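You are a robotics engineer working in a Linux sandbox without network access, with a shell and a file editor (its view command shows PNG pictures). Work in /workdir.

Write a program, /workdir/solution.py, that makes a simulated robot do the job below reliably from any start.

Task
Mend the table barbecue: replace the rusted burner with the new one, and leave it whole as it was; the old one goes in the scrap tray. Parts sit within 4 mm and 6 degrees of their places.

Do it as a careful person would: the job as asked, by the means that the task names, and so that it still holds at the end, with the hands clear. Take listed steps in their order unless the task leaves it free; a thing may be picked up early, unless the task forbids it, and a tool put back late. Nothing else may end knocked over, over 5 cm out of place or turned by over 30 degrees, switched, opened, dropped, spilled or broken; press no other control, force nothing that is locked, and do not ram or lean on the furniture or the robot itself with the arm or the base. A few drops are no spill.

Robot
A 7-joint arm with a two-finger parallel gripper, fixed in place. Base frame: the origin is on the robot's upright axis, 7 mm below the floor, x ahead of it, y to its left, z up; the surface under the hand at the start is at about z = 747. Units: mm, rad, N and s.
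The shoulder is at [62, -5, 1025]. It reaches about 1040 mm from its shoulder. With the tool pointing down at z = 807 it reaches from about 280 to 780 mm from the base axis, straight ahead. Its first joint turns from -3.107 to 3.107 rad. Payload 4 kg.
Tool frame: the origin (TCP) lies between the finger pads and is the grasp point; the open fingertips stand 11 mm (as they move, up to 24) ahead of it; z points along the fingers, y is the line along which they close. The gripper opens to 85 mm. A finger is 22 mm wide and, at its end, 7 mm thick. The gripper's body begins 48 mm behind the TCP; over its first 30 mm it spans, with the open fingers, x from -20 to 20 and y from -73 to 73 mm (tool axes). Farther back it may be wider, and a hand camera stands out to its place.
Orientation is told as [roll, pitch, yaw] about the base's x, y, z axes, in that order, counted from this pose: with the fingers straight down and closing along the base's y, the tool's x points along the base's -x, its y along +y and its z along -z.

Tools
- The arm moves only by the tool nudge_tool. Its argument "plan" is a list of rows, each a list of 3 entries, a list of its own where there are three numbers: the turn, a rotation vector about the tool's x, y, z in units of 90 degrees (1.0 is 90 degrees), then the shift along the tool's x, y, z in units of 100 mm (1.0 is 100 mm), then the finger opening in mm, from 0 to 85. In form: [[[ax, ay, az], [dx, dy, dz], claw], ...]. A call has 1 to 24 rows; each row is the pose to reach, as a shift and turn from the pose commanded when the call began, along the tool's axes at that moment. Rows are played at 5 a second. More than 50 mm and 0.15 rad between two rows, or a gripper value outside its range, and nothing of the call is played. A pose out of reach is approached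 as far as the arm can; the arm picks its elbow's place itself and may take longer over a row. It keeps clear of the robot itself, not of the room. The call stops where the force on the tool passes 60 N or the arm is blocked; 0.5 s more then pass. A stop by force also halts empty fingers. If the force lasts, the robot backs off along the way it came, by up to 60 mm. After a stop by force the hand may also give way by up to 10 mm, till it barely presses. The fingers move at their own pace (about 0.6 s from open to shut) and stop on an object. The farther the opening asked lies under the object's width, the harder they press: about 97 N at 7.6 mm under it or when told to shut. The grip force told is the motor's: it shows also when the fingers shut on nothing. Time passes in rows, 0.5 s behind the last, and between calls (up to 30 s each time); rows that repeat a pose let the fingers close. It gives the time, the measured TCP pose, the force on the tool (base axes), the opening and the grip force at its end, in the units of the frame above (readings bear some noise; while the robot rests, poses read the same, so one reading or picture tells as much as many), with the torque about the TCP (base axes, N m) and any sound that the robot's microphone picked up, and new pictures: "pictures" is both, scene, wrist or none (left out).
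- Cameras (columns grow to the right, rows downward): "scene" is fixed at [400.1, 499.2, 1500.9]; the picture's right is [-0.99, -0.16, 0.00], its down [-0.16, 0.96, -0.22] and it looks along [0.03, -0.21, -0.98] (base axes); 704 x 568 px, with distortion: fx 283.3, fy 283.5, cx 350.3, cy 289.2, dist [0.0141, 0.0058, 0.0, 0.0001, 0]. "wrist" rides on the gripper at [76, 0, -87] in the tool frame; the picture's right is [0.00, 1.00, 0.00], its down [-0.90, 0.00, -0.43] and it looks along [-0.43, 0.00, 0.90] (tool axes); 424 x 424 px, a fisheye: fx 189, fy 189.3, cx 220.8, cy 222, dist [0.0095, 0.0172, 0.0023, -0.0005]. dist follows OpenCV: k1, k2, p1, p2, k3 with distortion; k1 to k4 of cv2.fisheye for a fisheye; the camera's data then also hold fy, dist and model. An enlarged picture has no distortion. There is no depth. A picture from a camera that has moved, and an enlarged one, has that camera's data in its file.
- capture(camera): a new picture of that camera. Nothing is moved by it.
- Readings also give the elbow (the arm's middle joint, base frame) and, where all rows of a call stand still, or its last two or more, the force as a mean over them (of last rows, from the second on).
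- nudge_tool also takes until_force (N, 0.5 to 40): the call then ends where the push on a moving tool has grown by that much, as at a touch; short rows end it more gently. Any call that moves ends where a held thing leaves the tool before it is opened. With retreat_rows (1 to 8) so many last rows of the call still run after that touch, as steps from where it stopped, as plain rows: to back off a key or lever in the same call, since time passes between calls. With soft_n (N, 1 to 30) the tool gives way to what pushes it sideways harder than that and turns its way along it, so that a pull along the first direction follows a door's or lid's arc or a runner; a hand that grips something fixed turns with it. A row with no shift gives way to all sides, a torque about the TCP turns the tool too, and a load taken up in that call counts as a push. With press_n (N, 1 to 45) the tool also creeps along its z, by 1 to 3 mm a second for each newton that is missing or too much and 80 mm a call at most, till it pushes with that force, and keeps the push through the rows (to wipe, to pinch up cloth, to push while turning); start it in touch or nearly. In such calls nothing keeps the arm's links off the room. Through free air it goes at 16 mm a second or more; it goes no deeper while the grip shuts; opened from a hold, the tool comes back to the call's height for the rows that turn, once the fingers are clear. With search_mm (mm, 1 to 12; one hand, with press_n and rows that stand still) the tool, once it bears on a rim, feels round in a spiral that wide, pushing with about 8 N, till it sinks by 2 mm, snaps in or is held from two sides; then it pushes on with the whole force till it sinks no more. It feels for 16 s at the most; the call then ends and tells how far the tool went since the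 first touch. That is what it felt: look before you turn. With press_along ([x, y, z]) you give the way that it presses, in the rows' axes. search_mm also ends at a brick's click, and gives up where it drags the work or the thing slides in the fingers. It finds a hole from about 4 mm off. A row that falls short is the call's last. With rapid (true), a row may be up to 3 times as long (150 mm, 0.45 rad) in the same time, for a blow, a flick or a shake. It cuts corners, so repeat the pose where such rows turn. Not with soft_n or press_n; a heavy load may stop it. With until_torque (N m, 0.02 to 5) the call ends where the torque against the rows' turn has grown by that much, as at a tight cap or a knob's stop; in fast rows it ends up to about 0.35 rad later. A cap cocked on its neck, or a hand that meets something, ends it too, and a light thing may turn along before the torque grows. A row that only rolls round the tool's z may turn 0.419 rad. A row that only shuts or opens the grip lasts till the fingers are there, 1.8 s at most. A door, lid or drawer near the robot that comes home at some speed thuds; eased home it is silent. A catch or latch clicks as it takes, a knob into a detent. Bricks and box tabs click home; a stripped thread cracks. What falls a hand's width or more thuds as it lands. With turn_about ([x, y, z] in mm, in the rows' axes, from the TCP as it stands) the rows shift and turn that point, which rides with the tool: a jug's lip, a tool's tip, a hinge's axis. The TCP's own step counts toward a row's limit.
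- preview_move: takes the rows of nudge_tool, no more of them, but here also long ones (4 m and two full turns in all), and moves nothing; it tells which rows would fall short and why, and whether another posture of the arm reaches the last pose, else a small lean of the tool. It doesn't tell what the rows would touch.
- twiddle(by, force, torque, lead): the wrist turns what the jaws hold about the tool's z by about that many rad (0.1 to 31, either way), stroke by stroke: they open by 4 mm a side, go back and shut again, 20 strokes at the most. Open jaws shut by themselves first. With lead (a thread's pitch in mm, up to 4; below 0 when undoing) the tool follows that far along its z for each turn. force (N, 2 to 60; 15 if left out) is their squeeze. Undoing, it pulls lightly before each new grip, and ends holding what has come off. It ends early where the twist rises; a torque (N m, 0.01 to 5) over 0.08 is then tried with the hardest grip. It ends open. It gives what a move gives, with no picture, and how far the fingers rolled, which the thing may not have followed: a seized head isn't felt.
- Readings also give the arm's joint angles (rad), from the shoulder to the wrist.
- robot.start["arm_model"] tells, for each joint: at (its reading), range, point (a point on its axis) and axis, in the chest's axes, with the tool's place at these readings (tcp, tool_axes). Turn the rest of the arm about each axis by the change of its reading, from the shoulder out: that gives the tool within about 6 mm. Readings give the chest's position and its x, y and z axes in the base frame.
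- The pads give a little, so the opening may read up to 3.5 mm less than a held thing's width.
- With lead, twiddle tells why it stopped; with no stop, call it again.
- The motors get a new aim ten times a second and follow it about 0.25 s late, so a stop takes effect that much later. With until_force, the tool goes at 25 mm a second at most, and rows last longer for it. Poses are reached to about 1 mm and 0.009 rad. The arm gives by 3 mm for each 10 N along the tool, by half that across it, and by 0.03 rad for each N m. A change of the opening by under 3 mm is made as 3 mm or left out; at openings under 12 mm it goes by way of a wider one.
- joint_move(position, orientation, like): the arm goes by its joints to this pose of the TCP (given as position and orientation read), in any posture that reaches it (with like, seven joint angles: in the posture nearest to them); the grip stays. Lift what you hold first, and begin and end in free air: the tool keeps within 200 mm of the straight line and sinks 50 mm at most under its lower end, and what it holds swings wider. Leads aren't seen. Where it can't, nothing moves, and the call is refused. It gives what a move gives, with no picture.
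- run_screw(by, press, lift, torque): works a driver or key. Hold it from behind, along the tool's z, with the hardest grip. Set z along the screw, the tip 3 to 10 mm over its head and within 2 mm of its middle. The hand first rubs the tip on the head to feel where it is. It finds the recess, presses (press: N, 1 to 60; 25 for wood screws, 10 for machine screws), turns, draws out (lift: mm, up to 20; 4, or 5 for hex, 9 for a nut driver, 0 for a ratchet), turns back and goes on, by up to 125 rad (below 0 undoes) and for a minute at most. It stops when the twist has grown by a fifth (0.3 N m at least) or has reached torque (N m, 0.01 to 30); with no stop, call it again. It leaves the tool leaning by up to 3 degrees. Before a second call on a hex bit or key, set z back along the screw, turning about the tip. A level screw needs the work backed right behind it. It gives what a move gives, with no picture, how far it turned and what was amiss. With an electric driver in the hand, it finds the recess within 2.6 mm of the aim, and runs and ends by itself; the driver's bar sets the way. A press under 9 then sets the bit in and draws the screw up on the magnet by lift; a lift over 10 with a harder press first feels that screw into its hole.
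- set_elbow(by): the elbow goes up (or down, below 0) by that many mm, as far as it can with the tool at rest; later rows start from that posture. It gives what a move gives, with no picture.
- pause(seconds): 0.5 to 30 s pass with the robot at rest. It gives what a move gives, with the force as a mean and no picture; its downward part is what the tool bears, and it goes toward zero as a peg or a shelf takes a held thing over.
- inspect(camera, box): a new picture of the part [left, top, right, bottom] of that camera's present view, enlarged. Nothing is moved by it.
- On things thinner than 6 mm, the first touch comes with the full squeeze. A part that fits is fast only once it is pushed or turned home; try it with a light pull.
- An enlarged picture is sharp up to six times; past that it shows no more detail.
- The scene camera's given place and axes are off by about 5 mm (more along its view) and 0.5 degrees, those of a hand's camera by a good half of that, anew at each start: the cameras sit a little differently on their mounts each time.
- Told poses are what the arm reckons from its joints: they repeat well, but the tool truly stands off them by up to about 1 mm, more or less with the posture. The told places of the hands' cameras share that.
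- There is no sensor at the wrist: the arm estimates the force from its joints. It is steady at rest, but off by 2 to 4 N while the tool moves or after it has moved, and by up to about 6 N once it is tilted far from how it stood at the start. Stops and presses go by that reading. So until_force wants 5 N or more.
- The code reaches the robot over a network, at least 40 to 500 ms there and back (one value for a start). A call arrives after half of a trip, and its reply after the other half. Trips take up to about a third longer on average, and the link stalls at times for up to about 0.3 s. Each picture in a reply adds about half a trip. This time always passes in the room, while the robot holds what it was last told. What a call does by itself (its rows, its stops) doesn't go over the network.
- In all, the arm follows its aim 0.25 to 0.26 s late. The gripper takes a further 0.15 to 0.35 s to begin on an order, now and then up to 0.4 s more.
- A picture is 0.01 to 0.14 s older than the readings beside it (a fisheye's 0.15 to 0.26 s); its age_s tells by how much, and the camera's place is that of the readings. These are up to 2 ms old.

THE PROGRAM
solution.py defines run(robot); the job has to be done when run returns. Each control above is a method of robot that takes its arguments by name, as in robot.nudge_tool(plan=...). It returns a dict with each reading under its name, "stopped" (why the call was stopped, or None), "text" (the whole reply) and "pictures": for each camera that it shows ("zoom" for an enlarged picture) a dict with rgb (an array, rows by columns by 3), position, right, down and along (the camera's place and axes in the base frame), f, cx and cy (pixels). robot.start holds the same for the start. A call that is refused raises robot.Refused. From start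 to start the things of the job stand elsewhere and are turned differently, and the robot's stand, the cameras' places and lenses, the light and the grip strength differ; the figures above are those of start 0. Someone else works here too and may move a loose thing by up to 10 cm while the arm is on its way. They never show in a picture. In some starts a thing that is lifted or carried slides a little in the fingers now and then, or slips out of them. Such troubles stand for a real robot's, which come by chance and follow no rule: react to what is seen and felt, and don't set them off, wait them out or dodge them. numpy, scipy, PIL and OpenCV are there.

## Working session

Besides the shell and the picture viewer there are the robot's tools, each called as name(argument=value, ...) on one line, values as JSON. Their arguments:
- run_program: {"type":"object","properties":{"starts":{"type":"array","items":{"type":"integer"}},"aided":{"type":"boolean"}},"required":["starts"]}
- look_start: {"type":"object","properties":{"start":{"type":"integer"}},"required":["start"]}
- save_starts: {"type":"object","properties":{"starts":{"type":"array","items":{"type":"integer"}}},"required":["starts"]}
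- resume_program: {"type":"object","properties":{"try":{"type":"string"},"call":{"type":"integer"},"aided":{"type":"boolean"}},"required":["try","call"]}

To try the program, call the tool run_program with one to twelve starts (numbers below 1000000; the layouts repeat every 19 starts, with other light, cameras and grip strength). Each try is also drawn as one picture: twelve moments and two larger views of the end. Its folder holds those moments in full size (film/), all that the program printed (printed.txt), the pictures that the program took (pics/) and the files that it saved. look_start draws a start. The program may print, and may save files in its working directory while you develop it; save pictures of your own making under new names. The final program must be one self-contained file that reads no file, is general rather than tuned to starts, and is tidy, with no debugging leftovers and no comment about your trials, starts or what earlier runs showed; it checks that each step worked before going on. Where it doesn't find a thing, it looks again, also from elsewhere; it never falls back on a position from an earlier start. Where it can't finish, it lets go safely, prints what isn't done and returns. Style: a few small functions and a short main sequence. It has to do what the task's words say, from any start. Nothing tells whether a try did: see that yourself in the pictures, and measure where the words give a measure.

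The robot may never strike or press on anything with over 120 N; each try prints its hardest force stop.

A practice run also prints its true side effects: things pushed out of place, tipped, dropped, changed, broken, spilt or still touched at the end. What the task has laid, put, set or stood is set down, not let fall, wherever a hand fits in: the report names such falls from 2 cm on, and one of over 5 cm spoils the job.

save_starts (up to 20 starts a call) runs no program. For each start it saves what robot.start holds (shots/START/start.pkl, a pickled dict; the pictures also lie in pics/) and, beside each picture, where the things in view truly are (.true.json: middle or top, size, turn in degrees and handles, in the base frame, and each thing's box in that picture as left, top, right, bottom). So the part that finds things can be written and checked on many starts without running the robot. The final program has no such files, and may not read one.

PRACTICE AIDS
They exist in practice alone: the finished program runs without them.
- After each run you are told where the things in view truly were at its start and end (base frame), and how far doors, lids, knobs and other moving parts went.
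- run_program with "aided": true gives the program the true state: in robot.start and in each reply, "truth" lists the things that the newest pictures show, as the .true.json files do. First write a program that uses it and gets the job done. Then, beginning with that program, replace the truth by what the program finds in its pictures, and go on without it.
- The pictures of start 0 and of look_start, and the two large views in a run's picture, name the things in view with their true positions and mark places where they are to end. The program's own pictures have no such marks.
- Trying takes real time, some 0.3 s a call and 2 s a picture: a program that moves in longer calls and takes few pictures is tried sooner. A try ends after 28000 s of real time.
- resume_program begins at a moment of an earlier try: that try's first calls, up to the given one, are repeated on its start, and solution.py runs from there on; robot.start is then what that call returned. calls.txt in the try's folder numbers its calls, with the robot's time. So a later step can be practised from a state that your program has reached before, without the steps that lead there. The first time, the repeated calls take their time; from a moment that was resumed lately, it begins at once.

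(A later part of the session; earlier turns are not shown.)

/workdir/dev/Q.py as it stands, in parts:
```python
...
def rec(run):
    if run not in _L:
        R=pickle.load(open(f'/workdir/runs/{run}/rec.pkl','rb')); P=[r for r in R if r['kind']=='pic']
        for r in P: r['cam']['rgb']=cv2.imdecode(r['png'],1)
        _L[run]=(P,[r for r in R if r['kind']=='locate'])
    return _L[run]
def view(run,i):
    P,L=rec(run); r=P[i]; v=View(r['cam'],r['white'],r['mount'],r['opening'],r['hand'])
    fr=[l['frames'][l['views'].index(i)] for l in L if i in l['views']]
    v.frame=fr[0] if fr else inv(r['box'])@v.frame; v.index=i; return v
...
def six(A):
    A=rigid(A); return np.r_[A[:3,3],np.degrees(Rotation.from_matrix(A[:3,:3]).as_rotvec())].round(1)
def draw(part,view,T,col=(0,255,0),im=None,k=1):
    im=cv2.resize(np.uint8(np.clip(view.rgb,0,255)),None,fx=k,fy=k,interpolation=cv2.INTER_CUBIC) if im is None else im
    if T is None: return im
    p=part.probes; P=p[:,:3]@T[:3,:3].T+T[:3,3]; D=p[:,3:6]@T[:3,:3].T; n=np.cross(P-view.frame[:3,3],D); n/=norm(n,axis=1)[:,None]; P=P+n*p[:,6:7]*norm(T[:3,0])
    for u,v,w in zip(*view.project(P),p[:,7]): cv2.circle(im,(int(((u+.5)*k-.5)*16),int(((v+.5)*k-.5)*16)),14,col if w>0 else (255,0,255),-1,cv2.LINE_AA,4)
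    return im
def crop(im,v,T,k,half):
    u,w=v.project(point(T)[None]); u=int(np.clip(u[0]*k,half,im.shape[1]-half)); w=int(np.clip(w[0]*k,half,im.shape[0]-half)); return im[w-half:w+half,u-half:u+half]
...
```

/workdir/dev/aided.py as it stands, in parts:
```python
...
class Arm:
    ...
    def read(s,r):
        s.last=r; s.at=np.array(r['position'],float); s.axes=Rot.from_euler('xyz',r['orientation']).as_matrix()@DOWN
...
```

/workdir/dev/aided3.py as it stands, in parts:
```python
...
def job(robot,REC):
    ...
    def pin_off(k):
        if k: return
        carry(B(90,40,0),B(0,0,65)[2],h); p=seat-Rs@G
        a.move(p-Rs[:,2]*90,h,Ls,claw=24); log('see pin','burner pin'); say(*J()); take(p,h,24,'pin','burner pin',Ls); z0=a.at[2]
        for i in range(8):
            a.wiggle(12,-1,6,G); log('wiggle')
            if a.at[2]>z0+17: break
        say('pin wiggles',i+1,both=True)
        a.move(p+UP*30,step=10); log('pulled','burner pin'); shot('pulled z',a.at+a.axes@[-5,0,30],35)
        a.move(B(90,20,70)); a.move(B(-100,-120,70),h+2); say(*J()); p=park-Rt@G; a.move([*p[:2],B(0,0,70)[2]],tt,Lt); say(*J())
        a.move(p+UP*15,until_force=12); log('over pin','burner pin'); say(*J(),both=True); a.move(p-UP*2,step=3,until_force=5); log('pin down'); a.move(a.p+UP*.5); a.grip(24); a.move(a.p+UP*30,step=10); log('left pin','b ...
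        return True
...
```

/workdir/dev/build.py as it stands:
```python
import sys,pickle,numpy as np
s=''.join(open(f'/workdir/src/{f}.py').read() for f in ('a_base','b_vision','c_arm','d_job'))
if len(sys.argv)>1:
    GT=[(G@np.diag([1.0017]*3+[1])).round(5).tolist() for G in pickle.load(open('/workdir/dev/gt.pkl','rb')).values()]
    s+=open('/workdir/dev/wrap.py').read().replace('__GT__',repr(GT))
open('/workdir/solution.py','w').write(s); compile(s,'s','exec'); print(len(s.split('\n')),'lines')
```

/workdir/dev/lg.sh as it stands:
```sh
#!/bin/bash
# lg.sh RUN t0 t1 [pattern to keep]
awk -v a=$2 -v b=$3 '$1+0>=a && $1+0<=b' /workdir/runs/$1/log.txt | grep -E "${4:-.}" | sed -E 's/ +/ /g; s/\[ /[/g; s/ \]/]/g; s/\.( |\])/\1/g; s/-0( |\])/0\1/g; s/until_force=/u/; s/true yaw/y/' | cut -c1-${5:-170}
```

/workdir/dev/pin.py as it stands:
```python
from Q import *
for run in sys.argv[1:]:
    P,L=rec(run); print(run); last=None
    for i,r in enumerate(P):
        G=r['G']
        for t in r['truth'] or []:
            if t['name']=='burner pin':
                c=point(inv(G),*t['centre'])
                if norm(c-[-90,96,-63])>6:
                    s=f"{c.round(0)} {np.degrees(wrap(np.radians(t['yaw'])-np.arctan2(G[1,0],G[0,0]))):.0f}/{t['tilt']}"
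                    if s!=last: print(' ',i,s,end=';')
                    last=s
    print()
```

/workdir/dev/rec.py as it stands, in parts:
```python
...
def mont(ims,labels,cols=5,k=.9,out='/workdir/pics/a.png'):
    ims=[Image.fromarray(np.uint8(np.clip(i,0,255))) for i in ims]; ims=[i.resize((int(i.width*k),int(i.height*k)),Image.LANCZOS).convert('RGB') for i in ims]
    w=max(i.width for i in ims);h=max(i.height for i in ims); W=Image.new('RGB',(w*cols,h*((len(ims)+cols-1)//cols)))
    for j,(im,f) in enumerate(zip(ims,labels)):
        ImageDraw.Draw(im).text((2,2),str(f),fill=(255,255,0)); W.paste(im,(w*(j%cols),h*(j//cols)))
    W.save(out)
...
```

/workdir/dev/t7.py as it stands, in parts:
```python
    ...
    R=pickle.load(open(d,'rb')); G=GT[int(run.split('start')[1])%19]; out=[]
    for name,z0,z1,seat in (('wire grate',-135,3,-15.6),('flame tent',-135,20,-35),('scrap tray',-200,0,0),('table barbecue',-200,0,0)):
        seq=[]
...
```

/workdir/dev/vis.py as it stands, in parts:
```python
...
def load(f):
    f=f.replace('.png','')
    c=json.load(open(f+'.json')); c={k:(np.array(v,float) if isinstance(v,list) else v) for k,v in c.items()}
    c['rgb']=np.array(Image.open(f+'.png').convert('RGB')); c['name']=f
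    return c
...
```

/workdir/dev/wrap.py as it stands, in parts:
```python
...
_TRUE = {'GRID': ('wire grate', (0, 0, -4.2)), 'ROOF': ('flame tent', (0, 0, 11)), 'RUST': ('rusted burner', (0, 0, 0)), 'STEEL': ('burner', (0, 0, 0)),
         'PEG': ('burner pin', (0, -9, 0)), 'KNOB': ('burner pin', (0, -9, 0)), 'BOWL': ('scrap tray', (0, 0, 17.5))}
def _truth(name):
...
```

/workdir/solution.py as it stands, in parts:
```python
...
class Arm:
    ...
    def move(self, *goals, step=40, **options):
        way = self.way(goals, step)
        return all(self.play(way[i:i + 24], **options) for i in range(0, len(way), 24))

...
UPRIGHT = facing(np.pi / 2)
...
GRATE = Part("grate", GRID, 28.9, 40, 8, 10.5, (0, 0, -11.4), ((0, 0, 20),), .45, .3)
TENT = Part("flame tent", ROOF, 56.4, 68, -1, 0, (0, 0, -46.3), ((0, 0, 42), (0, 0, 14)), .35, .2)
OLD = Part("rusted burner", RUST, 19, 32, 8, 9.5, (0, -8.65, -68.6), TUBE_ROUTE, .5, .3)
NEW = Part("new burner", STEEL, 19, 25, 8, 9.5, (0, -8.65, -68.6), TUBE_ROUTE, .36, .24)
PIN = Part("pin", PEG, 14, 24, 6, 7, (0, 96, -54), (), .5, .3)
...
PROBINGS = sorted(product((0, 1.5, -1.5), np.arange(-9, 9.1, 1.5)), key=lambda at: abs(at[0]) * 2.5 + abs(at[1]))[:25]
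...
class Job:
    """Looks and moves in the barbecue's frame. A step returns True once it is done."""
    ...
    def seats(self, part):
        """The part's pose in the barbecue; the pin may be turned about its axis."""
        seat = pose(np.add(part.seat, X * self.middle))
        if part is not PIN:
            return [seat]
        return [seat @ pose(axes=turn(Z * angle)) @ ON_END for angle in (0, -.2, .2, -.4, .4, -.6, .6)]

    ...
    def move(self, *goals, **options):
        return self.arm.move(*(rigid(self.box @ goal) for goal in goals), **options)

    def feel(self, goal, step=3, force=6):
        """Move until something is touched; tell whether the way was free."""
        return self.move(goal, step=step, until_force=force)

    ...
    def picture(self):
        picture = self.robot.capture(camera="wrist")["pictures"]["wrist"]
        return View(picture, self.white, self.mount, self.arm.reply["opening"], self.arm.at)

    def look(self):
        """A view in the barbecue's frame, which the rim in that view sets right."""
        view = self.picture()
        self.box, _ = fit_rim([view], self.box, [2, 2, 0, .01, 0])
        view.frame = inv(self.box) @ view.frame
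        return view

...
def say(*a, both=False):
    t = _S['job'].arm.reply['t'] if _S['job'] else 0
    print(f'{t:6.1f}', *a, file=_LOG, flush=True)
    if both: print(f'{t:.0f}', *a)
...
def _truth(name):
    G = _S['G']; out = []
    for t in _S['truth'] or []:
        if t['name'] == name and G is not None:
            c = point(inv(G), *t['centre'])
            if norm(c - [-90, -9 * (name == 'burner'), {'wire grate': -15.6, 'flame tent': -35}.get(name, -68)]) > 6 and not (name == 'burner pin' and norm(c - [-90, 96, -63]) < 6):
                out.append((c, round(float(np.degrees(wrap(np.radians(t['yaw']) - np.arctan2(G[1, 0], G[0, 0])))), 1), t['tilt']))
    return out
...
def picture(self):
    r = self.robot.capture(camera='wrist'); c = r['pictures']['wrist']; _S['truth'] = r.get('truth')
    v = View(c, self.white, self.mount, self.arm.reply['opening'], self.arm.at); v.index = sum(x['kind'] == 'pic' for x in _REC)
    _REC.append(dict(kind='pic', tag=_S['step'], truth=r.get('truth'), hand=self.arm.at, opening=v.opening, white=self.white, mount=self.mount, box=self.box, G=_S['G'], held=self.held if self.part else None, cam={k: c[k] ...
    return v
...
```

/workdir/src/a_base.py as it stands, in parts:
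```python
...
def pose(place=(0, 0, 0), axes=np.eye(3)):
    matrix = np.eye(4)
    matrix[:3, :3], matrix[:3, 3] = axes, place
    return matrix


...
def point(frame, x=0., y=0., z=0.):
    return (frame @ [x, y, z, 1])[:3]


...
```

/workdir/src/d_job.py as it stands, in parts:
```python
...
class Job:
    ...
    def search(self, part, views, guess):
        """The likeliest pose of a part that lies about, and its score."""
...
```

```bash
cd /workdir && bash dev/lg.sh 029_start34 268 384 | cut -c1-130 | grep -v "o 8[45]"; python3 dev/pin.py 029_start34 | cut -c1-600; grep CAL runs/029*/log.txt
```

```text
 271.0 > [90.3 0.6 45.5 0.1 0.1 0.2] F [1 -2 -2] M [0.4 0.2 0] o 19.1 
 271.0 STEEL [31] 1500 0.51 [88.1 -1.5 28.4 -0.2 0 0.8] ERR [0.3 -0.2 -0.3] y 0.4 tilt 0 0.2s
 274.4 > [90.2 -0.4 -18.6 0.2 0.3 -0.3] F [0 0 0] M [0.2 0 0] o 19.1 u8 
 274.4 STEEL [32] 1500 0.50 [90.8 0.3 -35.9 -0.3 0.1 0.2] ERR [0.8 -0.3 -0.1] y -0.6 tilt 0 0.2s
 275.4 > [89.8 0.3 -18.2 0.2 0.3 0] F [1 -1 0] M [0.2 0.1 0] o 19.1 
 277.3 > [89.9 10.9 -33 0.7 0.2 -0.5] F [1 -2 -2] M [0.3 0.1 0] o 19.1 u7 
 279.3 > [90.4 10.1 -50.8 0.7 0.1 -0.2] F [4 0 -1] M [0 0.1 0.2] o 19.1 u7 
 281.2 > [89.9 -9.3 -51.7 0.3 0.2 0.1] F [4 0 -2] M [0.1 0.1 0.1] o 19.1 u7 
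 281.2 STEEL [33] 1500 0.45 [89.8 -9.3 -68.9 -0.1 -0.1 0.2] ERR [0.6 -0.1 -0.4] y -0.6 tilt 0 0.2s
 282.2 > [90 -8.1 -50.9 0.3 0.2 -0.1] F [3 -1 -2] M [0.3 0.2 0.2] o 19.1 u6 
 283.0 > [90.1 -8.2 -51.2 0.3 0.2 -0.1] F [3 0 -2] M [0.3 0.2 0.1] o 19.1 
 284.1 > [90 -8.2 -50.9 0.3 0.2 -0.1] F [2 -1 0] M [0.3 0.3 0] o 25.7 
 285.5 > [90.1 -8.8 -32.6 0.3 0.2 -0.1] F [2 0 -1] M [0.2 0.3 -0.1] o 25.7 
 285.5 released
 285.5 STEP fit new burner 4
 287.8 > [161.4 -68.1 71.2 0.4 0.4 -0.1] F [0 0 1] M [0 0 0.1] o 25.7 
 291.2 STEEL [34, 35] 3000 0.26 [89.9 -6.7 -67.4 -0.8 -0.1 0.1] ERR [0.5 1.1 1.1] y -0.6 tilt 0 0.4s
 291.2 STEEL [34, 35] 20000 0.26 [89.8 -6.7 -67.9 -0.3 -0.1 0] ERR [0.4 1.1 0.6] y -0.6 tilt 0 0.7s
 291.2 STEEL [34, 35] 30000 0.26 [89.8 -6.7 -67.9 -0.3 -0.1 0] ERR [0.4 1.1 0.6] y -0.6 tilt 0 0.9s
 291.2 STEEL [34, 35] 20000 0.26 [90.1 -6.6 -66.3 -1.6 -0.1 0.2] ERR [0.7 1.2 2.2] y -0.6 tilt 0 0.6s
 291.2 fit new burner x 4
 291.2 STEP fit_pin 1
 299.6 PEG [36, 37] 3000 0.74 [-308.2 -107.2 -123.6 0 -0.5 -179.9] ERR [-1.2 -0.7 -1.5] y -179.6 tilt 90 0.2s
 299.6 PEG [36, 37] 1500 0.74 [-308.5 -107.3 -121.6 0 0 -179.7] ERR [-1.5 -0.7 0.5] y -179.6 tilt 90 0.1s
 301.5 > [-311.4 -162.3 61.8 -0.3 0 -0.8] F [1 0 1] M [0.1 0.2 0.1] o 24.4 
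 302.9 > [-311.5 -162 129.7 -0.3 0 -0.7] F [1 0 0] M [0 0.1 0] o 24.4 
 309.9 > [-308.4 -134.8 130.4 0.3 -68.8 166.2] F [0 -1 0] M [0.2 0 -0.2] o 24.4 
 309.9 swing [1.57, 0.77, -0.82, 1.44, 1.4, 1.32, 1.27] like [1.54, 0.77, -0.87, 1.46, 1.42, 1.34, 1.27]
 312.0 > [-308.1 -135.1 61.8 0.2 68.8 -165.8] F [0 -1 1] M [0.1 -0.1 -0.3] o 24.4 
 318.6 > [-307.9 -134.5 -90.7 0.3 68.8 -165.8] F [-1 -1 2] M [0 -0.2 -0.3] o 24.4 u10 
 320.4 > [-308 -121.4 -103.2 -0.4 69.1 -165.9] F [0 -2 2] M [0 0 -0.1] o 24.4 u6 
 321.5 > [-308 -121.4 -102.9 -0.4 69.1 -165.9] F [0 -2 2] M [0 0 -0.1] o 13.9 
 322.9 > [-307.9 -122 -67.7 -0.5 68.9 -165.9] F [0 -3 0] M [0.3 -0.1 -0.1] o 13.9 
 328.2 > [-310.1 -123.1 -67.2 43.6 -12.1 29.6] F [0 -1 2] M [-0.2 0 -0.2] o 13.9 u12 
 329.8 > [-310.2 -123.4 -67.5 45 0.1 -0.1] F [-1 -1 1] M [0 -0.1 -0.3] o 13.9 u12 
 334.9 > [88.9 78.8 5.1 45.1 0.1 0] F [-1 -1 2] M [-0.1 -0.1 -0.3] o 13.9 
 336.1 > [90.2 77.9 -9.7 45.1 0.1 0] F [-2 0 2] M [-0.2 -0.2 -0.4] o 13.9 u8 
 337.1 > [98.5 77.5 -9.7 45.1 0.1 0] F [-3 0 0] M [-0.1 -0.3 -0.4] o 13.9 
 339.8 > [98 77.7 -20.4 45 0.1 0.1] F [-1 -2 0] M [0.1 -0.1 -0.2] o 13.9 STOP u5 
 340.8 > [89.9 77.6 -16.4 44.9 -0.4 0.2] F [0 -2 -1] M [0.2 0 -0.1] o 13.9 
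 342.6 > [89.4 77.8 -20.6 45.2 -0.4 0.3] F [1 -2 1] M [0.2 0.1 -0.1] o 13.9 STOP u5 
 343.3 > [91.1 76 -16.3 44.7 0.1 -0.3] F [0 -2 0] M [0.2 -0.1 -0.2] o 13.9 
 345.2 > [90.3 76.6 -20.4 45 -0.1 -0.4] F [-1 -3 0] M [0.1 0 -0.2] o 13.9 STOP u5 
 345.9 > [89.9 78.7 -16.3 44.4 0.3 0.1] F [-1 -3 0] M [0.2 -0.2 -0.3] o 13.9 
 347.8 > [89.8 78.9 -20.2 44.6 0.2 0] F [0 -4 2] M [0.2 0 -0.2] o 13.9 STOP u5 
 348.7 > [89.9 74.5 -16.9 45.1 0.1 0.1] F [0 -1 0] M [0.1 0 -0.1] o 13.9 
 350.4 > [89.8 75.1 -20.3 45.1 0.1 0.1] F [0 -2 2] M [-0.1 0 -0.1] o 13.9 STOP u5 
 351.4 > [90.6 80.5 -17.2 45.1 0.1 0.1] F [0 -2 0] M [0.1 0 -0.2] o 13.9 
 353.5 > [89.9 81 -23.7 45.1 0.1 0.1] F [-1 -2 3] M [-0.2 -0.1 -0.2] o 13.9 STOP u5 
 358.4 > [89.3 83.7 -24.3 46.3 -0.5 -0.1] F [-1 -3 17] M [0.5 -0.2 -0.3] o 13.9 press_n=16 
 363.4 > [90.9 82.7 42.7 44.9 -0.4 0.1] F [-2 -2 0] M [0.2 -0.3 -0.3] o 13.9 press_n=12 
 368.5 > [-310.6 -123.3 -66.6 45.3 0.4 0] F [-1 -2 1] M [-0.1 -0.2 -0.2] o 13.9 
 369.2 > [-310.7 -123.1 -65.9 45.3 0.4 0] F [-1 -2 1] M [-0.1 -0.3 -0.2] o 13.9 
 374.6 > [-310 -119.9 -80.5 16.4 -57.6 138.9] F [0 0 1] M [-0.1 0 -0.2] o 13.9 u12 
 376.1 > [-310.8 -119.4 -82.5 -0.2 -69.1 166] F [-1 -2 0] M [0.3 -0.1 -0.3] o 13.9 u12 
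 377.1 > [-310.1 -119.2 -93 -0.1 69.1 -166.1] F [-1 -4 2] M [0.1 -0.2 -0.3] o 13.9 u8 
 379.4 > [-310.6 -119.4 -102.7 -0.2 69 -166.1] F [-1 -3 2] M [0.1 -0.3 -0.4] o 13.9 STOP u5 
 380.1 > [-310.7 -119.1 -102.7 -0.2 69.2 -166.1] F [-2 -2 2] M [0.1 -0.2 -0.3] o 13.9 
 381.2 > [-310.7 -119.1 -102.7 -0.2 68.4 -166.4] F [-1 -3 1] M [0.1 -0.2 -0.3] o 23.8 
 382.6 > [-310.2 -132.7 -90.3 -0.3 68.9 -166] F [-1 -1 -1] M [0.1 0 -0.3] o 23.8 
 382.6 released
 382.6 MISHAP fit_pin : the pin does not go into its hole
029_start34
  13 [ 89.  96. -63.] 0/0;  36 [-307.  -98. -122.] -180/90;  38 [ 88.  99. -34.] -13/1;  39 [-308.  -97. -122.] -180/90;  41 [ 88.  98. -36.] -20/0;  42 [-310.  -97. -122.] -180/90;  44 [ 87.  97. -36.] -18/2;  45 [-311. -100. -122.] -179/90;  47 [ 88.  98. -35.] -7/0;  48 [-308.  -97. -122.] -180/90;  50 [ 89.  97. -36.] -18/1;  51 [-306.  -96. -122.] -180/90;  53 [ 89.  98. -34.] -36/1;  54 [-311.  -98. -122.] 179/90;  56 [ 87.  99. -35.] -17/2;  57 [-313.  -96. -122.] -180/90;  59 [ 88.  98. -35.] 27/2;  60 [ 89. 100. -66.] 26/0;
runs/029_start22/log.txt:  33.4 CAL [-0.7  0.9  0.2  0.   0.   0.2] -0.43% mount [-0.8  3.7  1.6 -0.   0.5 -0.2]
runs/029_start26/log.txt:  39.7 CAL [0.2 0.1 0.  0.  0.  0.2] -0.26% mount [ 0.3 -1.4  7.8  0.1  0.1 -0. ]
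runs/029_start27/log.txt:  35.6 CAL [-0.4  0.4  0.1  0.   0.   0.2] -0.40% mount [-2.   2.1  3.4 -0.   0.2 -0.1]
runs/029_start28/log.txt:  36.0 CAL [ 0.9  0.2 -0.1  0.   0.  -0.1] -0.46% mount [ 2.8 -0.3  0.9 -0.3  0.1  0.6]
runs/029_start30/log.txt:  39.0 CAL [-0.2  1.4 -0.3  0.   0.   0.1] -0.30% mount [ 5.1  1.6 -2.7  0.   0.  -0.3]
runs/029_start31/log.txt:  37.0 CAL [ 0.5 -0.3 -0.3  0.   0.   0.3] -0.38% mount [-0.3 -0.2 -0.  -0.5  0.4  0.5]
runs/029_start34/log.txt:  33.3 CAL [-1.5 -0.5 -0.1  0.   0.   0.6] -0.43% mount [ 2.1  0.1  5.5 -0.1 -0.  -0.2]
runs/029_start35/log.txt:  37.5 CAL [-0.1  1.   0.6  0.   0.   0.2] -0.44% mount [ 2.3  1.2 -2.4  0.1  0.3 -0.5]
```

```bash
cd /workdir && bash dev/lg.sh 029_start34 384 700 "STOP|press|MISH|PEG.*1500" | cut -c1-110 | awk 'NR<=36'; echo ...; bash dev/lg.sh 029_start34 1279 1410 "STOP|press|MISH|PEG.*1500|u28" | cut -c1-110 | tail -12; cd dev; python3 - <<'E'
from Q import *
P,L=rec('029_start34')
for i,r in enumerate(P):
    if i<33: continue
    G=r['G']
    for t in r['truth'] or []:
        c=point(inv(G),*t['centre'])
        if t['name'] in('burner',) and c[0]>0: print(i,t['name'],c.round(1),t['yaw'],t['tilt'], six(inv(G)@r['box']))
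E
```

```text
 398.4 PEG [39, 40] 1500 0.74 [-310.2 -106.7 -121.6 0 0 179.7] ERR [-1.7 -0.3 0.5] y -179.6 tilt 90 0.1s
 438.3 > [97.8 77.7 -18.1 45.4 -0.2 0.2] F [0 -2 2] M [0 0 -0.2] o 13.9 STOP u5 
 440.9 > [90.2 76.8 -18 44.8 0.5 0.1] F [0 -2 0] M [0.3 -0.1 -0.1] o 13.9 STOP u5 
 443.3 > [90 75.7 -17.9 44.8 -0.2 -0.3] F [1 -1 2] M [-0.1 0.1 -0.1] o 13.9 STOP u5 
 446.0 > [89.2 78.9 -17.9 45 -0.1 0.1] F [0 -2 0] M [0.2 0 -0.2] o 13.9 STOP u5 
 448.7 > [90.6 73.9 -18.2 45.4 -0.2 0.1] F [0 -2 0] M [0.3 0 -0.2] o 13.9 STOP u5 
 451.4 > [90.2 80.3 -18 44.8 0.4 -0.1] F [-1 -2 2] M [0.1 -0.1 -0.2] o 13.9 STOP u5 
 454.0 > [91.5 77.1 -18.1 44.9 -0.1 0] F [0 -3 2] M [0.1 -0.1 -0.2] o 13.9 STOP u5 
 456.6 > [88 76.8 -18.1 45 -0.1 -0.1] F [-1 -3 2] M [0.1 -0.1 -0.2] o 13.9 STOP u5 
 459.4 > [89.7 72.7 -18.1 45.2 -0.1 0] F [-1 -2 2] M [0.1 -0.2 -0.2] o 13.9 STOP u5 
 462.1 > [89.7 81.6 -17.7 44.9 -0.1 0.1] F [-1 -4 2] M [0.2 -0.2 -0.3] o 13.9 STOP u5 
 464.9 > [91.5 75.6 -18.1 45.3 -0.1 0.1] F [-2 -2 2] M [0 -0.2 -0.4] o 13.9 STOP u5 
 467.6 > [91.5 78.9 -17.8 44.9 0.4 -0.1] F [-1 -1 2] M [0 -0.2 -0.4] o 13.9 STOP u5 
 470.3 > [88.4 75.4 -18 45.1 0 0.1] F [-1 -1 2] M [0 0 -0.2] o 13.9 STOP u5 
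 473.1 > [88.1 79 -18.1 44.6 0 0.1] F [-1 -2 0] M [0.2 -0.2 -0.3] o 13.9 STOP u5 
 475.8 > [90.3 70.7 -18.1 45.1 -0.1 0.1] F [-1 -3 1] M [0.1 -0.2 -0.2] o 13.9 STOP u5 
 479.0 > [89.8 83.3 -21 45.1 -0.1 0.1] F [-1 -2 2] M [0.1 -0.1 -0.3] o 13.9 STOP u5 
 483.9 > [89.3 86.4 -22.2 46.6 0.1 0] F [0 -1 16] M [0.3 0 -0.1] o 13.9 press_n=16 
 488.9 > [89.2 86.1 -22.5 46.3 0 -0.2] F [-3 -2 16] M [0.3 -0.5 -0.5] o 13.9 press_n=16 
 493.8 > [89.5 86.1 -23.1 46.3 0.1 -0.2] F [0 -2 16] M [0.4 -0.1 -0.3] o 13.9 press_n=16 
 498.8 > [89.8 86.1 -23.6 46.7 -0.1 -0.3] F [-1 0 16] M [0.4 -0.2 -0.3] o 13.9 press_n=16 
 503.7 > [89.3 85.3 44.4 45 -0.1 -0.5] F [0 -2 0] M [0.2 -0.1 -0.2] o 13.9 press_n=12 
 519.8 > [-310.1 -120.7 -102.7 -0.3 68.8 -166.1] F [0 -3 0] M [0.2 0 -0.1] o 13.9 STOP u5 
 523.1 MISHAP fit_pin : the pin does not go into its hole
 538.9 PEG [42, 43] 1500 0.68 [-311.8 -106.8 -121.6 0 0 -179.5] ERR [-2.1 -0.5 0.5] y -179.6 tilt 90 0.1s
 578.5 > [97.4 77.3 -18.1 45 0 -0.3] F [-2 -2 1] M [0.1 -0.1 -0.3] o 13.9 STOP u5 
 581.2 > [90 77.7 -18.2 45 0.2 0.2] F [-1 -3 1] M [0.3 -0.1 -0.2] o 13.9 STOP u5 
 583.7 > [90.6 75.1 -18.3 45 -0.5 -0.1] F [-1 -2 2] M [0 0 -0.3] o 13.9 STOP u5 
 586.5 > [89.3 78.8 -18.3 45.3 0.2 0.3] F [-1 -3 1] M [0.2 0 -0.3] o 13.9 STOP u5 
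 589.2 > [89.7 74.5 -17.9 44.6 0.1 -0.2] F [-2 -2 2] M [0.1 -0.2 -0.3] o 13.9 STOP u5 
 592.0 > [90.2 80.1 -18.2 44.9 0.1 0.2] F [-3 -2 3] M [-0.1 -0.3 -0.4] o 13.9 STOP u5 
 594.7 > [91.5 77 -18.2 45.1 -0.1 -0.2] F [-2 -1 2] M [0 -0.2 -0.3] o 13.9 STOP u5 
 597.4 > [88 77.5 -18.3 45.3 0 0.2] F [-2 -3 2] M [0.1 -0.1 -0.4] o 13.9 STOP u5 
 599.9 > [89.8 72.5 -18 44.7 -0.1 -0.3] F [-1 -3 2] M [0 -0.2 -0.2] o 13.9 STOP u5 
 603.0 > [90.1 81.9 -18.3 45.3 0 0.3] F [-1 -2 0] M [0.1 -0.1 -0.3] o 13.9 STOP u5 
 605.6 > [91.3 75.7 -18 44.5 0.1 0.2] F [-1 -1 1] M [0 -0.1 -0.2] o 13.9 STOP u5 
...
1339.8 > [90.1 76 -18.7 45.2 -0.2 -0.2] F [0 -2 0] M [0.1 0 -0.2] o 13.9 STOP u5 
1342.0 > [89.9 78.2 -18.9 44.9 0.2 0.4] F [-1 -2 2] M [0.1 -0.1 -0.5] o 13.9 STOP u5 
1344.1 > [90.1 74.7 -18.8 45.1 -0.2 -0.1] F [-1 -1 2] M [-0.2 0 -0.2] o 13.9 STOP u5 
1346.5 > [89.6 80.1 -18.8 44.9 -0.2 -0.2] F [-2 -1 2] M [-0.1 -0.1 -0.3] o 13.9 STOP u5 
1348.8 > [91.7 77.2 -19.1 45.4 0.4 0.1] F [-1 0 1] M [-0.1 -0.1 -0.2] o 13.9 STOP u5 
1351.0 > [88.9 76.8 -18.9 44.8 -0.3 0] F [-1 0 0] M [0 0 -0.3] o 13.9 STOP u5 
1353.2 > [89 73 -19 45.1 0.2 0] F [-1 -1 1] M [0 -0.1 -0.3] o 13.9 STOP u5 
1355.6 > [90.7 82 -19 45.2 0.2 0] F [-2 -2 0] M [0.3 -0.1 -0.4] o 13.9 STOP u5 
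1358.0 > [90.7 75.6 -18.8 44.9 -0.3 0.1] F [-2 -2 1] M [0.1 -0.1 -0.3] o 13.9 STOP u5 
1361.6 > [91.8 78.2 -30.6 44.7 0.1 -0.1] F [-1 -3 1] M [0.2 -0.1 -0.3] o 13.9 STOP u5 
1366.6 > [90 80 -40.5 46.2 0.2 0.3] F [-2 -5 15] M [0.5 0 -0.2] o 13.9 press_n=16 heard: snap 
1371.5 > [89.4 80.6 -40.9 46.2 0.1 0.2] F [-1 -3 16] M [0.4 0.2 -0.2] o 13.9 press_n=16 
33 burner [ 89.2  -9.2 -68.5] -41.0 0 [-0.4  0.7 -0.1  0.   0.  -0.3]Traceback (most recent call last):
  File "<stdin>", line 7, in <module>
KeyError: 'centre'
```

```bash
cd /workdir/dev; python3 - <<'E'
from Q import *
ims=[];L=[]
for i in (35,38,41,44,56,59):
    v=view('029_start34',i); im=draw(None,v,None,k=4); ims.append(crop(im,v,pose((90,96,-60)),4,260)); L.append(str(i))
mont(ims,L,3,1)
E
```

```text
(no output)
```

View /workdir/pics/a.png

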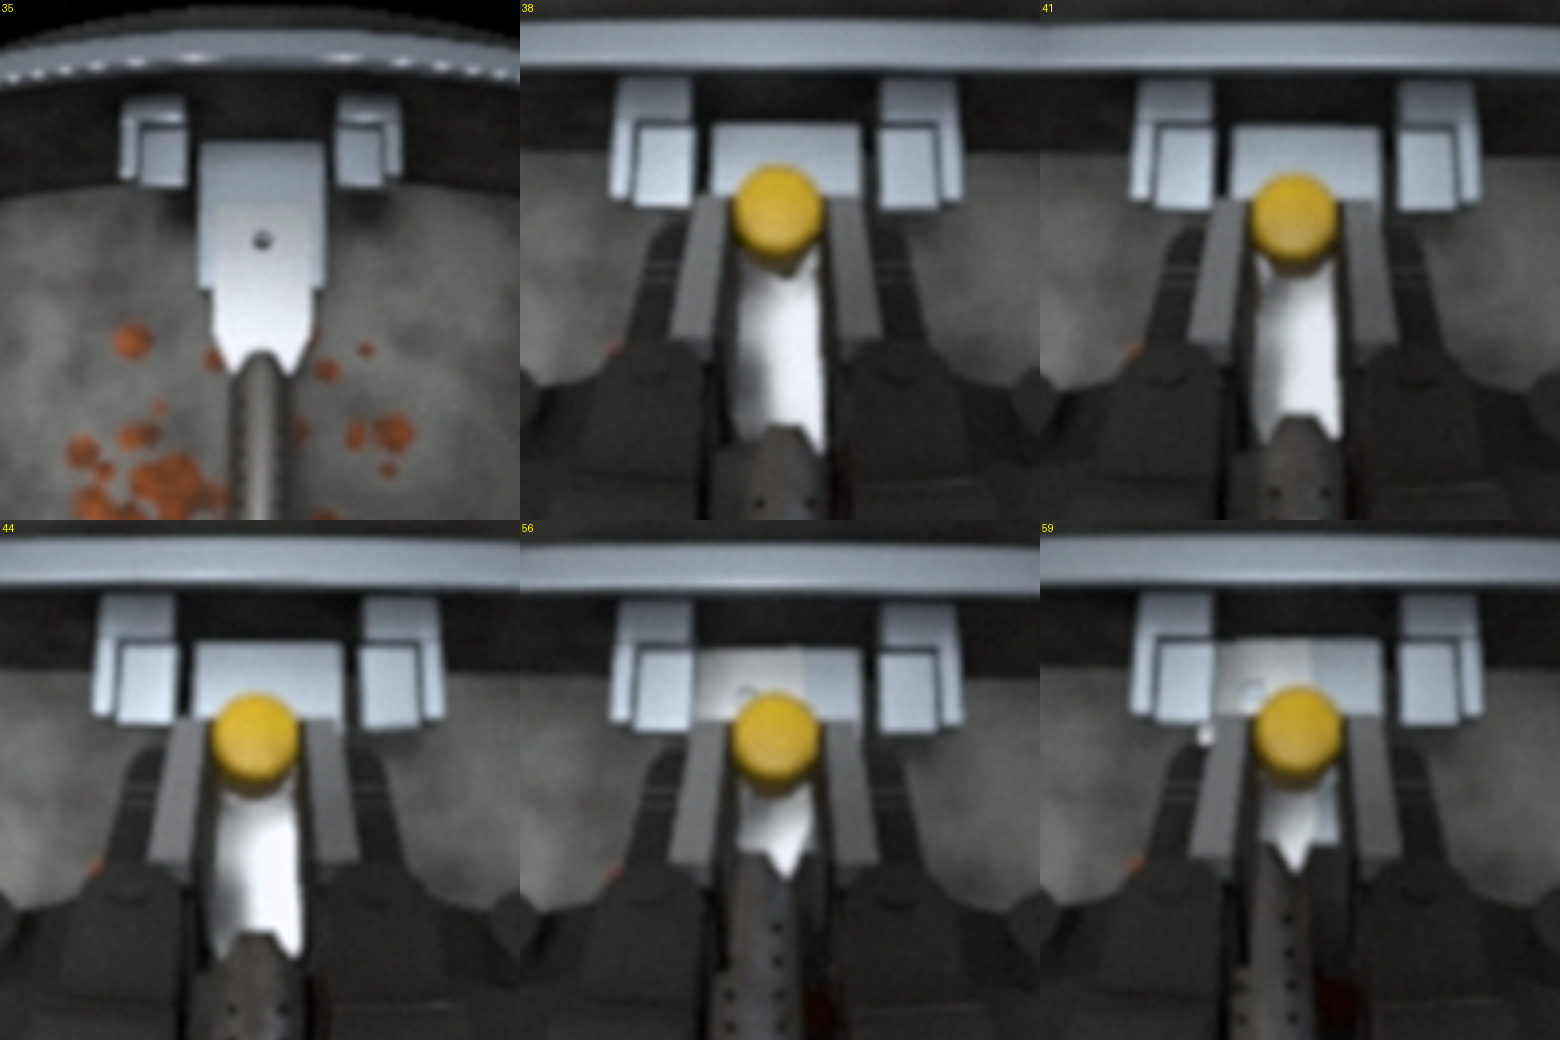

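```bash
cd /workdir/dev; python3 - <<'E'
from Q import *
P,L=rec('029_start34')
for i,r in enumerate(P):
    if i<33: continue
    G=r['G']
    for t in r['truth'] or []:
        if 'centre' not in t: continue
        c=point(inv(G),*t['centre'])
        if t['name'] in('burner','table barbecue') and c[0]>-20: print(i,t['name'],c.round(1),t['yaw'],t['tilt'], six(inv(G)@r['box']))
import re
for d in sorted(glob.glob('/workdir/runs/02[5-9]*/log.txt')):
    run=d.split('/')[-2]; s=open(d).read()
    if 'STEP fit_pin' not in s: continue
    s=s[s.index('STEP fit_pin'):]; 
    if 'press_n=16' not in s: continue
    s=s[:s.index('press_n=16')]; s=s[s.rindex('STEP'):]
    rows=[np.array(re.search(r'\[(.*?)\]',l).group(1).split(),float) for l in s.split('\n') if 'until_force=5' in l]
    P,L=rec(run); p=[r for r in P if r['tag']=='fit_pin' and r['held'] is not None][0]
    t=[point(inv(p['box']),*t['centre']) for t in p['truth'] if t['name']=='burner pin']; t=[c for c in t if c[0]>0]
    print(run,len(rows)-1,(rows[-1]-rows[0])[:3].round(1)+[8,0,0],t[0].round(1) if t else None, six(inv(p['G'])@p['box']))
E
grep -n " 33[4-9]\.[0-9] s" ../runs/029_start34/calls.txt
```

```text
33 burner [ 89.2  -9.2 -68.5] -41.0 0 [-0.4  0.7 -0.1  0.   0.  -0.3]
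33 table barbecue [ -0.6  -6.2 -64.5] -40.0 0 [-0.4  0.7 -0.1  0.   0.  -0.3]
34 burner [ 89.3  -7.8 -68.5] -41.0 0 [-0.4  0.7 -0.1  0.   0.  -0.3]
34 table barbecue [ -0.6  -6.2 -64.5] -40.0 0 [-0.4  0.7 -0.1  0.   0.  -0.3]
35 burner [ 89.3  -7.8 -68.5] -41.0 0 [-0.8 -2.  -0.1  0.   0.   0.2]
35 table barbecue [ -0.6  -6.2 -64.5] -40.0 0 [-0.8 -2.  -0.1  0.   0.   0.2]
36 burner [ 89.3  -7.8 -68.5] -41.0 0 [-0.8 -1.1 -0.1  0.   0.   0.2]
36 table barbecue [ -0.6  -6.2 -64.5] -40.0 0 [-0.8 -1.1 -0.1  0.   0.   0.2]
37 burner [ 89.3  -7.8 -68.5] -41.0 0 [-0.8  0.5 -0.1  0.   0.  -0.2]
37 table barbecue [ -0.6  -6.2 -64.5] -40.0 0 [-0.8  0.5 -0.1  0.   0.  -0.2]
38 burner [ 89.3  -7.8 -68.5] -41.0 0 [-0.8  1.3 -0.1  0.   0.   0.4]
38 table barbecue [ -0.6  -6.2 -64.5] -40.0 0 [-0.8  1.3 -0.1  0.   0.   0.4]
39 burner [ 88.8  -5.6 -68.5] -40.0 0 [-0.5 -0.8 -0.1  0.   0.   0.3]
39 table barbecue [ -0.6  -6.2 -64.5] -40.0 0 [-0.5 -0.8 -0.1  0.   0.   0.3]
40 burner [ 88.8  -5.6 -68.5] -40.0 0 [-0.5  0.3 -0.1  0.   0.   0.1]
40 table barbecue [ -0.6  -6.2 -64.5] -40.0 0 [-0.5  0.3 -0.1  0.   0.   0.1]
41 burner [ 88.8  -5.6 -68.5] -40.0 0 [-0.5  0.8 -0.1  0.   0.   0.6]
41 table barbecue [ -0.6  -6.2 -64.5] -40.0 0 [-0.5  0.8 -0.1  0.   0.   0.6]
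42 burner [ 87.4  -5.5 -68.5] -40.0 0 [-0.9 -1.3 -0.1  0.   0.   0.3]
42 table barbecue [ -0.6  -6.2 -64.5] -40.0 0 [-0.9 -1.3 -0.1  0.   0.   0.3]
43 burner [ 87.4  -5.5 -68.5] -40.0 0 [-0.9 -0.2 -0.1  0.   0.   0.1]
43 table barbecue [ -0.6  -6.2 -64.5] -40.0 0 [-0.9 -0.2 -0.1  0.   0.   0.1]
44 burner [ 87.4  -5.5 -68.5] -40.0 0 [-0.9  0.4 -0.1  0.   0.   0.5]
44 table barbecue [ -0.6  -6.2 -64.5] -40.0 0 [-0.9  0.4 -0.1  0.   0.   0.5]
45 burner [ 88.2  -4.9 -68.5] -40.0 0 [-0.3 -1.3 -0.1  0.   0.   0.3]
45 table barbecue [ -0.6  -6.2 -64.5] -40.0 0 [-0.3 -1.3 -0.1  0.   0.   0.3]
46 burner [ 88.2  -4.9 -68.5] -40.0 0 [-0.3 -0.1 -0.1  0.   0.   0.1]
46 table barbecue [ -0.6  -6.2 -64.5] -40.0 0 [-0.3 -0.1 -0.1  0.   0.   0.1]
47 burner [ 88.2  -4.9 -68.5] -40.0 0 [-0.3  0.5 -0.1  0.   0.   0.3]
47 table barbecue [ -0.6  -6.2 -64.5] -40.0 0 [-0.3  0.5 -0.1  0.   0.   0.3]
48 burner [ 86.8   4.4 -68.5] -39.0 0 [-1.  -0.9 -0.1  0.   0.   0.3]
48 table barbecue [ -0.6  -6.2 -64.5] -40.0 0 [-1.  -0.9 -0.1  0.   0.   0.3]
49 burner [ 86.8   4.4 -68.5] -39.0 0 [-1.  -0.2 -0.1  0.   0.   0.1]
49 table barbecue [ -0.6  -6.2 -64.5] -40.0 0 [-1.  -0.2 -0.1  0.   0.   0.1]
50 burner [ 86.8   4.4 -68.5] -39.0 0 [-1.  -0.  -0.1  0.   0.   0.4]
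50 table barbecue [ -0.6  -6.2 -64.5] -40.0 0 [-1.  -0.  -0.1  0.   0.   0.4]
51 burner [ 85.2  10.8 -68.5] -38.0 0 [ 0.6 -0.5 -0.1  0.   0.   0.3]
51 table barbecue [ -0.6  -6.2 -64.5] -40.0 0 [ 0.6 -0.5 -0.1  0.   0.   0.3]
52 burner [ 85.2  10.8 -68.5] -38.0 0 [ 0.6  0.4 -0.1  0.   0.   0.1]
52 table barbecue [ -0.6  -6.2 -64.5] -40.0 0 [ 0.6  0.4 -0.1  0.   0.   0.1]
53 burner [ 85.2  10.8 -68.5] -38.0 0 [ 0.6  0.6 -0.1  0.   0.   0.3]
53 table barbecue [ -0.6  -6.2 -64.5] -40.0 0 [ 0.6  0.6 -0.1  0.   0.   0.3]
54 burner [ 84.7  13.  -68.5] -38.0 0 [-0.4 -1.  -0.1  0.   0.   0.3]
54 table barbecue [ -0.6  -6.2 -64.5] -40.0 0 [-0.4 -1.  -0.1  0.   0.   0.3]
55 burner [ 84.7  13.  -68.5] -38.0 0 [-0.4  0.2 -0.1  0.   0.   0.1]
55 table barbecue [ -0.6  -6.2 -64.5] -40.0 0 [-0.4  0.2 -0.1  0.   0.   0.1]
56 burner [ 84.7  13.  -68.5] -38.0 0 [-0.4  1.2 -0.1  0.   0.   0.6]
56 table barbecue [ -0.6  -6.2 -64.5] -40.0 0 [-0.4  1.2 -0.1  0.   0.   0.6]
57 burner [ 83.3  13.1 -68.5] -37.0 0 [-0.3 -1.5 -0.1  0.   0.   0.3]
57 table barbecue [ -0.6  -6.2 -64.5] -40.0 0 [-0.3 -1.5 -0.1  0.   0.   0.3]
58 burner [ 83.3  13.1 -68.5] -37.0 0 [-0.3  0.1 -0.1  0.   0.   0. ]
58 table barbecue [ -0.6  -6.2 -64.5] -40.0 0 [-0.3  0.1 -0.1  0.   0.   0. ]
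59 burner [ 83.3  13.1 -68.5] -37.0 0 [-0.3  0.1 -0.1  0.   0.   0.5]
59 table barbecue [ -0.6  -6.2 -64.5] -40.0 0 [-0.3  0.1 -0.1  0.   0.   0.5]
60 burner [ 76.5   7.3 -68.5] -31.0 2 [ 0.5 -0.7 -0.1  0.   0.   0.3]
60 table barbecue [  0.3  -4.1 -64.5] -40.0 0 [ 0.5 -0.7 -0.1  0.   0.   0.3]
025_start2 2 [ 0.2  1.  -6.1] None [ 0.6 -0.4  0.1  0.   0.   0.1]
026_start0 1 [ 0.3 -0.5 -5.2] None [-0.2  0.3 -0.6  0.   0.   0.5]
026_start13 2 [  1.   -1.2 -14.2] None [-0.6 -0.1 -0.7  0.   0.   0.2]
027_start10 1 [-0.3 -0.6 -8.3] [ 91.4  98.2 -33.9] [ 0.6 -0.1 -0.1  0.   0.   0.5]
027_start14 1 [ 0.2 -0.9 -6.1] [ 90.1  98.5 -34.1] [ 0.5  1.2 -0.1  0.   0.   0.3]
027_start17 1 [  1.4   0.6 -12. ] [ 90.6  96.2 -35.2] [-0.1 -0.1 -0.   0.   0.   0.1]
027_start18 3 [ 1.   1.5 -8.4] [ 90.1  97.5 -35. ] [-1.4 -0.  -0.4  0.   0.   0.3]
027_start4 1 [ -0.3   0.  -13.1] [ 89.2  96.5 -35.7] [ 0.2 -1.2  0.1  0.   0.  -0.1]
027_start6 1 [-0.4 -0.9 -5.9] [ 88.3  96.3 -34.4] [-0.5  1.3 -0.3  0.   0.   0.4]
029_start22 2 [-0.3 -2.1 -9.8] [ 89.6  96.7 -30.5] [-1.2  1.7  0.2  0.   0.   0.1]
029_start26 1 [-1.1 -1.  -7.2] [ 90.3  96.7 -33.1] [ 1.1 -0.6  0.   0.   0.   0.2]
029_start27 1 [  0.8   0.2 -14.3] [ 89.7  96.3 -34.7] [-0.3  0.3  0.1  0.   0.   0.3]
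029_start28 1 [  0.   -1.1 -12.9] [ 90.4  96.4 -34.1] [ 2.  -2.4 -0.1  0.   0.  -0.3]
029_start30 2 [ 0.5 -0.6 -4.9] [ 89.4  97.3 -32.2] [ 0.7  0.6 -0.3  0.   0.   0.2]
029_start31 6 [  1.3   0.  -11.2] [ 88.7  98.3 -34.9] [ 0.3 -0.2 -0.3  0.   0.   0.4]
029_start34 5 [-0.1  3.3 -3.3] [ 90.   97.8 -33.8] [-0.8  1.3 -0.1  0.   0.   0.4]
029_start35 1 [ 0.1 -0.6 -9.6] [ 90.2  96.9 -34.8] [0.5 0.7 0.6 0.  0.  0.3]
182:182 334.9 s nudge_tool
183:183 336.1 s nudge_tool
184:184 336.1 s capture
185:185 337.1 s nudge_tool
186:186 339.8 s nudge_tool
```

```bash
cd /workdir && cat > dev/exp.py <<'E'
# exp.py RUN PIC PART body.py : dev build whose run() restores the job at that picture and runs the body
import sys,pickle,numpy as np,subprocess,textwrap
run,pic,part,body=sys.argv[1:5]
subprocess.run(['python3','/workdir/dev/build.py','dev'])
R=pickle.load(open(f'/workdir/runs/{run}/rec.pkl','rb')); r=[x for x in R if x['kind']=='pic'][int(pic)]
L=lambda a: 'None' if a is None else f'np.array({np.round(a,6).tolist()})'
where={}; n=-1
for x in R:
    n+=x['kind']=='pic'
    if n>int(pic): break
    if x['kind']=='locate': where[x['shape']]=x['at']
s=f'''
def show(j, tag=''):
    j.picture()
    say(tag, six(inv(_S['G']) @ j.arm.at @ inv(pose(axes=UPRIGHT))), *[f"{{n.split()[-1]}}{{t[0].round(1)}}{{t[1]:.0f}}/{{t[2]}}" for n in SHOW for t in _truth(n)], both=True)
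SHOW = ['burner', 'burner pin']
def _run(robot):
    j = job = _S['job'] = Job(robot); _S['G'] = {L(r['G'])}; j.box, j.white, j.mount = {L(r['box'])}, {L(r['white'])}, {L(r['mount'])}
    j.where = {{p: j.seats(p)[0] for p in (GRATE, TENT, OLD, NEW, PIN)}}; j.tray = {L(where.get('BOWL'))} if {'BOWL' in where} else j.tray
    j.part, j.held = {part}, {L(r['held'])}
    j.arm.claw = j.part.width * j.size - 9 if j.part else float(min(85, robot.start['opening'])); j.arm.holding = bool(j.part)
'''+textwrap.indent(open(body).read(),'    ')
open('/workdir/solution.py','a').write(s)
E
cat > /tmp/b.py <<'E'
seat = j.seats(PIN)[0]; j.look(); show(j, 'start')
def touch(x, y, height):
    above = pose((x, y, height)) @ seat @ inv(j.held)
    j.move(above, step=5)
    j.feel(pose(Z * -22) @ above, 1.5, 5)
    show(j, f'{x} {y}')
    return (j.hand @ j.held)[2, 3] - seat[2, 3]
tab = touch(8, 0, 30)
for x, y in PROBINGS[:14]: touch(x, y, tab + 4)
E
python3 dev/exp.py 029_start34 38 PIN /tmp/b.py
```

```text
1106 lines
```

resume_program(try="029_start34", call=183, aided=true)

```text
start 34: the program ran to its end; ended at 390 s after 49 calls; force stops 0; side effects: tg pin is still touched; picture: runs/030_start34/film.png
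truly, at the start (base frame, mm): burner middle [465.0, 404.0, 745.0], turned -39.0 degrees; flame tent middle [229.0, 598.0, 830.0], turned -40.0 degrees; flame tent middle [367.0, 481.0, 830.0], turned -40.0 degrees; wire grate middle [229.0, 598.0, 849.0], turned -40.0 degrees; wire grate middle [367.0, 481.0, 849.0], turned -40.0 degrees; scrap top [600.0, 280.0, 739.0], turned -27.0 degrees; first barbecue dial middle [126.0, 476.0, 797.0], turned to 0.0 degrees (shut 0.0, open 90.0); second barbecue dial middle [264.0, 359.0, 797.0], turned to 0.0 degrees (shut 0.0, open 90.0); table barbecue middle [294.0, 535.0, 800.0], turned -40.0 degrees
truly, at the end (base frame, mm): burner middle [360.0, 476.0, 796.0], turned -40.0 degrees; flame tent middle [229.0, 598.0, 830.0], turned -40.0 degrees; flame tent middle [225.0, 603.0, 880.0], turned -9.0 degrees; wire grate middle [229.0, 598.0, 849.0], turned -40.0 degrees; wire grate middle [232.0, 597.0, 863.0], turned -40.0 degrees; burner pin middle [400.0, 409.0, 1003.0], turned -48.0 degrees; rusted burner middle [599.0, 281.0, 749.0], turned -27.0 degrees; scrap top [600.0, 280.0, 739.0], turned -27.0 degrees; second barbecue dial middle [263.0, 360.0, 797.0], turned to 0.0 degrees (shut 0.0, open 90.0); table barbecue middle [293.0, 535.0, 800.0], turned -40.0 degrees; first barbecue dial middle [125.0, 476.0, 797.0], turned to 0.0 degrees (shut 0.0, open 90.0); scrap tray middle [600.0, 280.0, 752.0], turned -27.0 degrees; leaflet middle [719.0, 575.0, 871.0], turned -36.0 degrees
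truly, parts that move: first barbecue dial turns from 0 (shut) to 90 (open) degrees: 0 at the start, 0 to 0 on the way, 0 at the end; second barbecue dial turns from 0 (shut) to 90 (open) degrees: 0 at the start, 0 to 0 on the way, 0 at the end
336 start [88.3 79.2 -9.5 45.1  0.3  0.4] burner[ 89.3  -7.8 -68.5]-1/0 pin[ 88.1  99.2 -33.8]-13/1
340 8 0 [ 97.2  77.4 -20.3  45.1  -0.1   0.5] burner[ 88.7  -7.  -68.5]-1/0 pin[ 97.   96.4 -44.7]-13/0
344 0 0.0 [ 88.8  76.5 -31.8  44.8   0.4   0.2] burner[ 88.6  -8.4 -68.5]0/0 pin[ 88.5  95.7 -56.6]-13/1
348 0 -1.5 [ 88.5  75.5 -27.2  45.1  -0.2  -0. ] burner[ 88.6  -8.4 -68.5]0/0 pin[ 88.5  95.7 -51.6]-13/2
351 0 1.5 [ 89.2  78.8 -20.2  45.    0.4   0.3] burner[ 88.6  -8.4 -68.5]0/0 pin[ 88.8  98.5 -44.7]-13/2
356 0 -3.0 [ 88.1  74.8 -32.   45.   -0.1   0.5] burner[ 88.5  -9.8 -68.5]0/0 pin[ 87.8  95.1 -56.6]-13/4
359 0 3.0 [ 89.3  79.7 -20.5  45.3   0.3   0.3] burner[ 87.9  -7.7 -68.5]0/0 pin[ 88.9  99.9 -44.7]-13/4
362 1.5 0.0 [ 90.1  77.1 -20.2  45.1   0.3   0.2] burner[ 87.9  -7.7 -68.5]0/0 pin[ 90.1  97.  -44.7]-13/4
366 -1.5 0.0 [ 87.2  77.1 -32.6  44.6   0.    0.4] burner[ 87.9  -7.7 -68.5]0/0 pin[ 87.9  96.4 -57.6]-13/2
369 0 -4.5 [ 88.   72.9 -20.2  45.   -0.    0.5] burner[ 88.6  -8.4 -68.5]0/0 pin[ 88.3  92.9 -44.7]-12/2
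372 0 4.5 [ 88.7  81.5 -20.3  45.3   0.1  -0.2] burner[ 88.6  -8.4 -68.5]0/0 pin[ 89.  101.3 -44.7]-13/2
374 1.5 -1.5 [ 89.8  75.9 -20.2  44.8  -0.    0.5] burner[ 87.9  -7.7 -68.5]0/0 pin[ 89.9  95.6 -44.7]-12/2
377 1.5 1.5 [ 90.8  79.  -20.3  45.4   0.3   0.2] burner[ 87.9  -7.7 -68.5]0/0 pin[ 90.9  99.  -44.7]-12/2
380 -1.5 -1.5 [ 87.   75.5 -27.2  44.9  -0.    0.5] burner[ 87.8  -9.1 -68.5]0/0 pin[ 87.1  95.8 -51.6]-13/3
384 -1.5 1.5 [ 87.5  78.8 -20.3  44.8   0.4   0.2] burner[ 87.9  -7.7 -68.5]0/0 pin[ 87.4  98.6 -44.7]-13/3
386 0 -6.0 [ 88.5  71.2 -20.2  45.   -0.3   0. ] burner[ 87.9  -7.7 -68.5]0/0 pin[ 89.6  91.4 -44.7]-13/3
390 END grate[-87   1  -2]0/0 tent[-96   1  15]31/0 burner[ 87  -8 -69]0/0 pin[160 -33 137]-8/42 burner[ 393   -2 -115]13/0 tray[ 394   -2 -112]13/0
```

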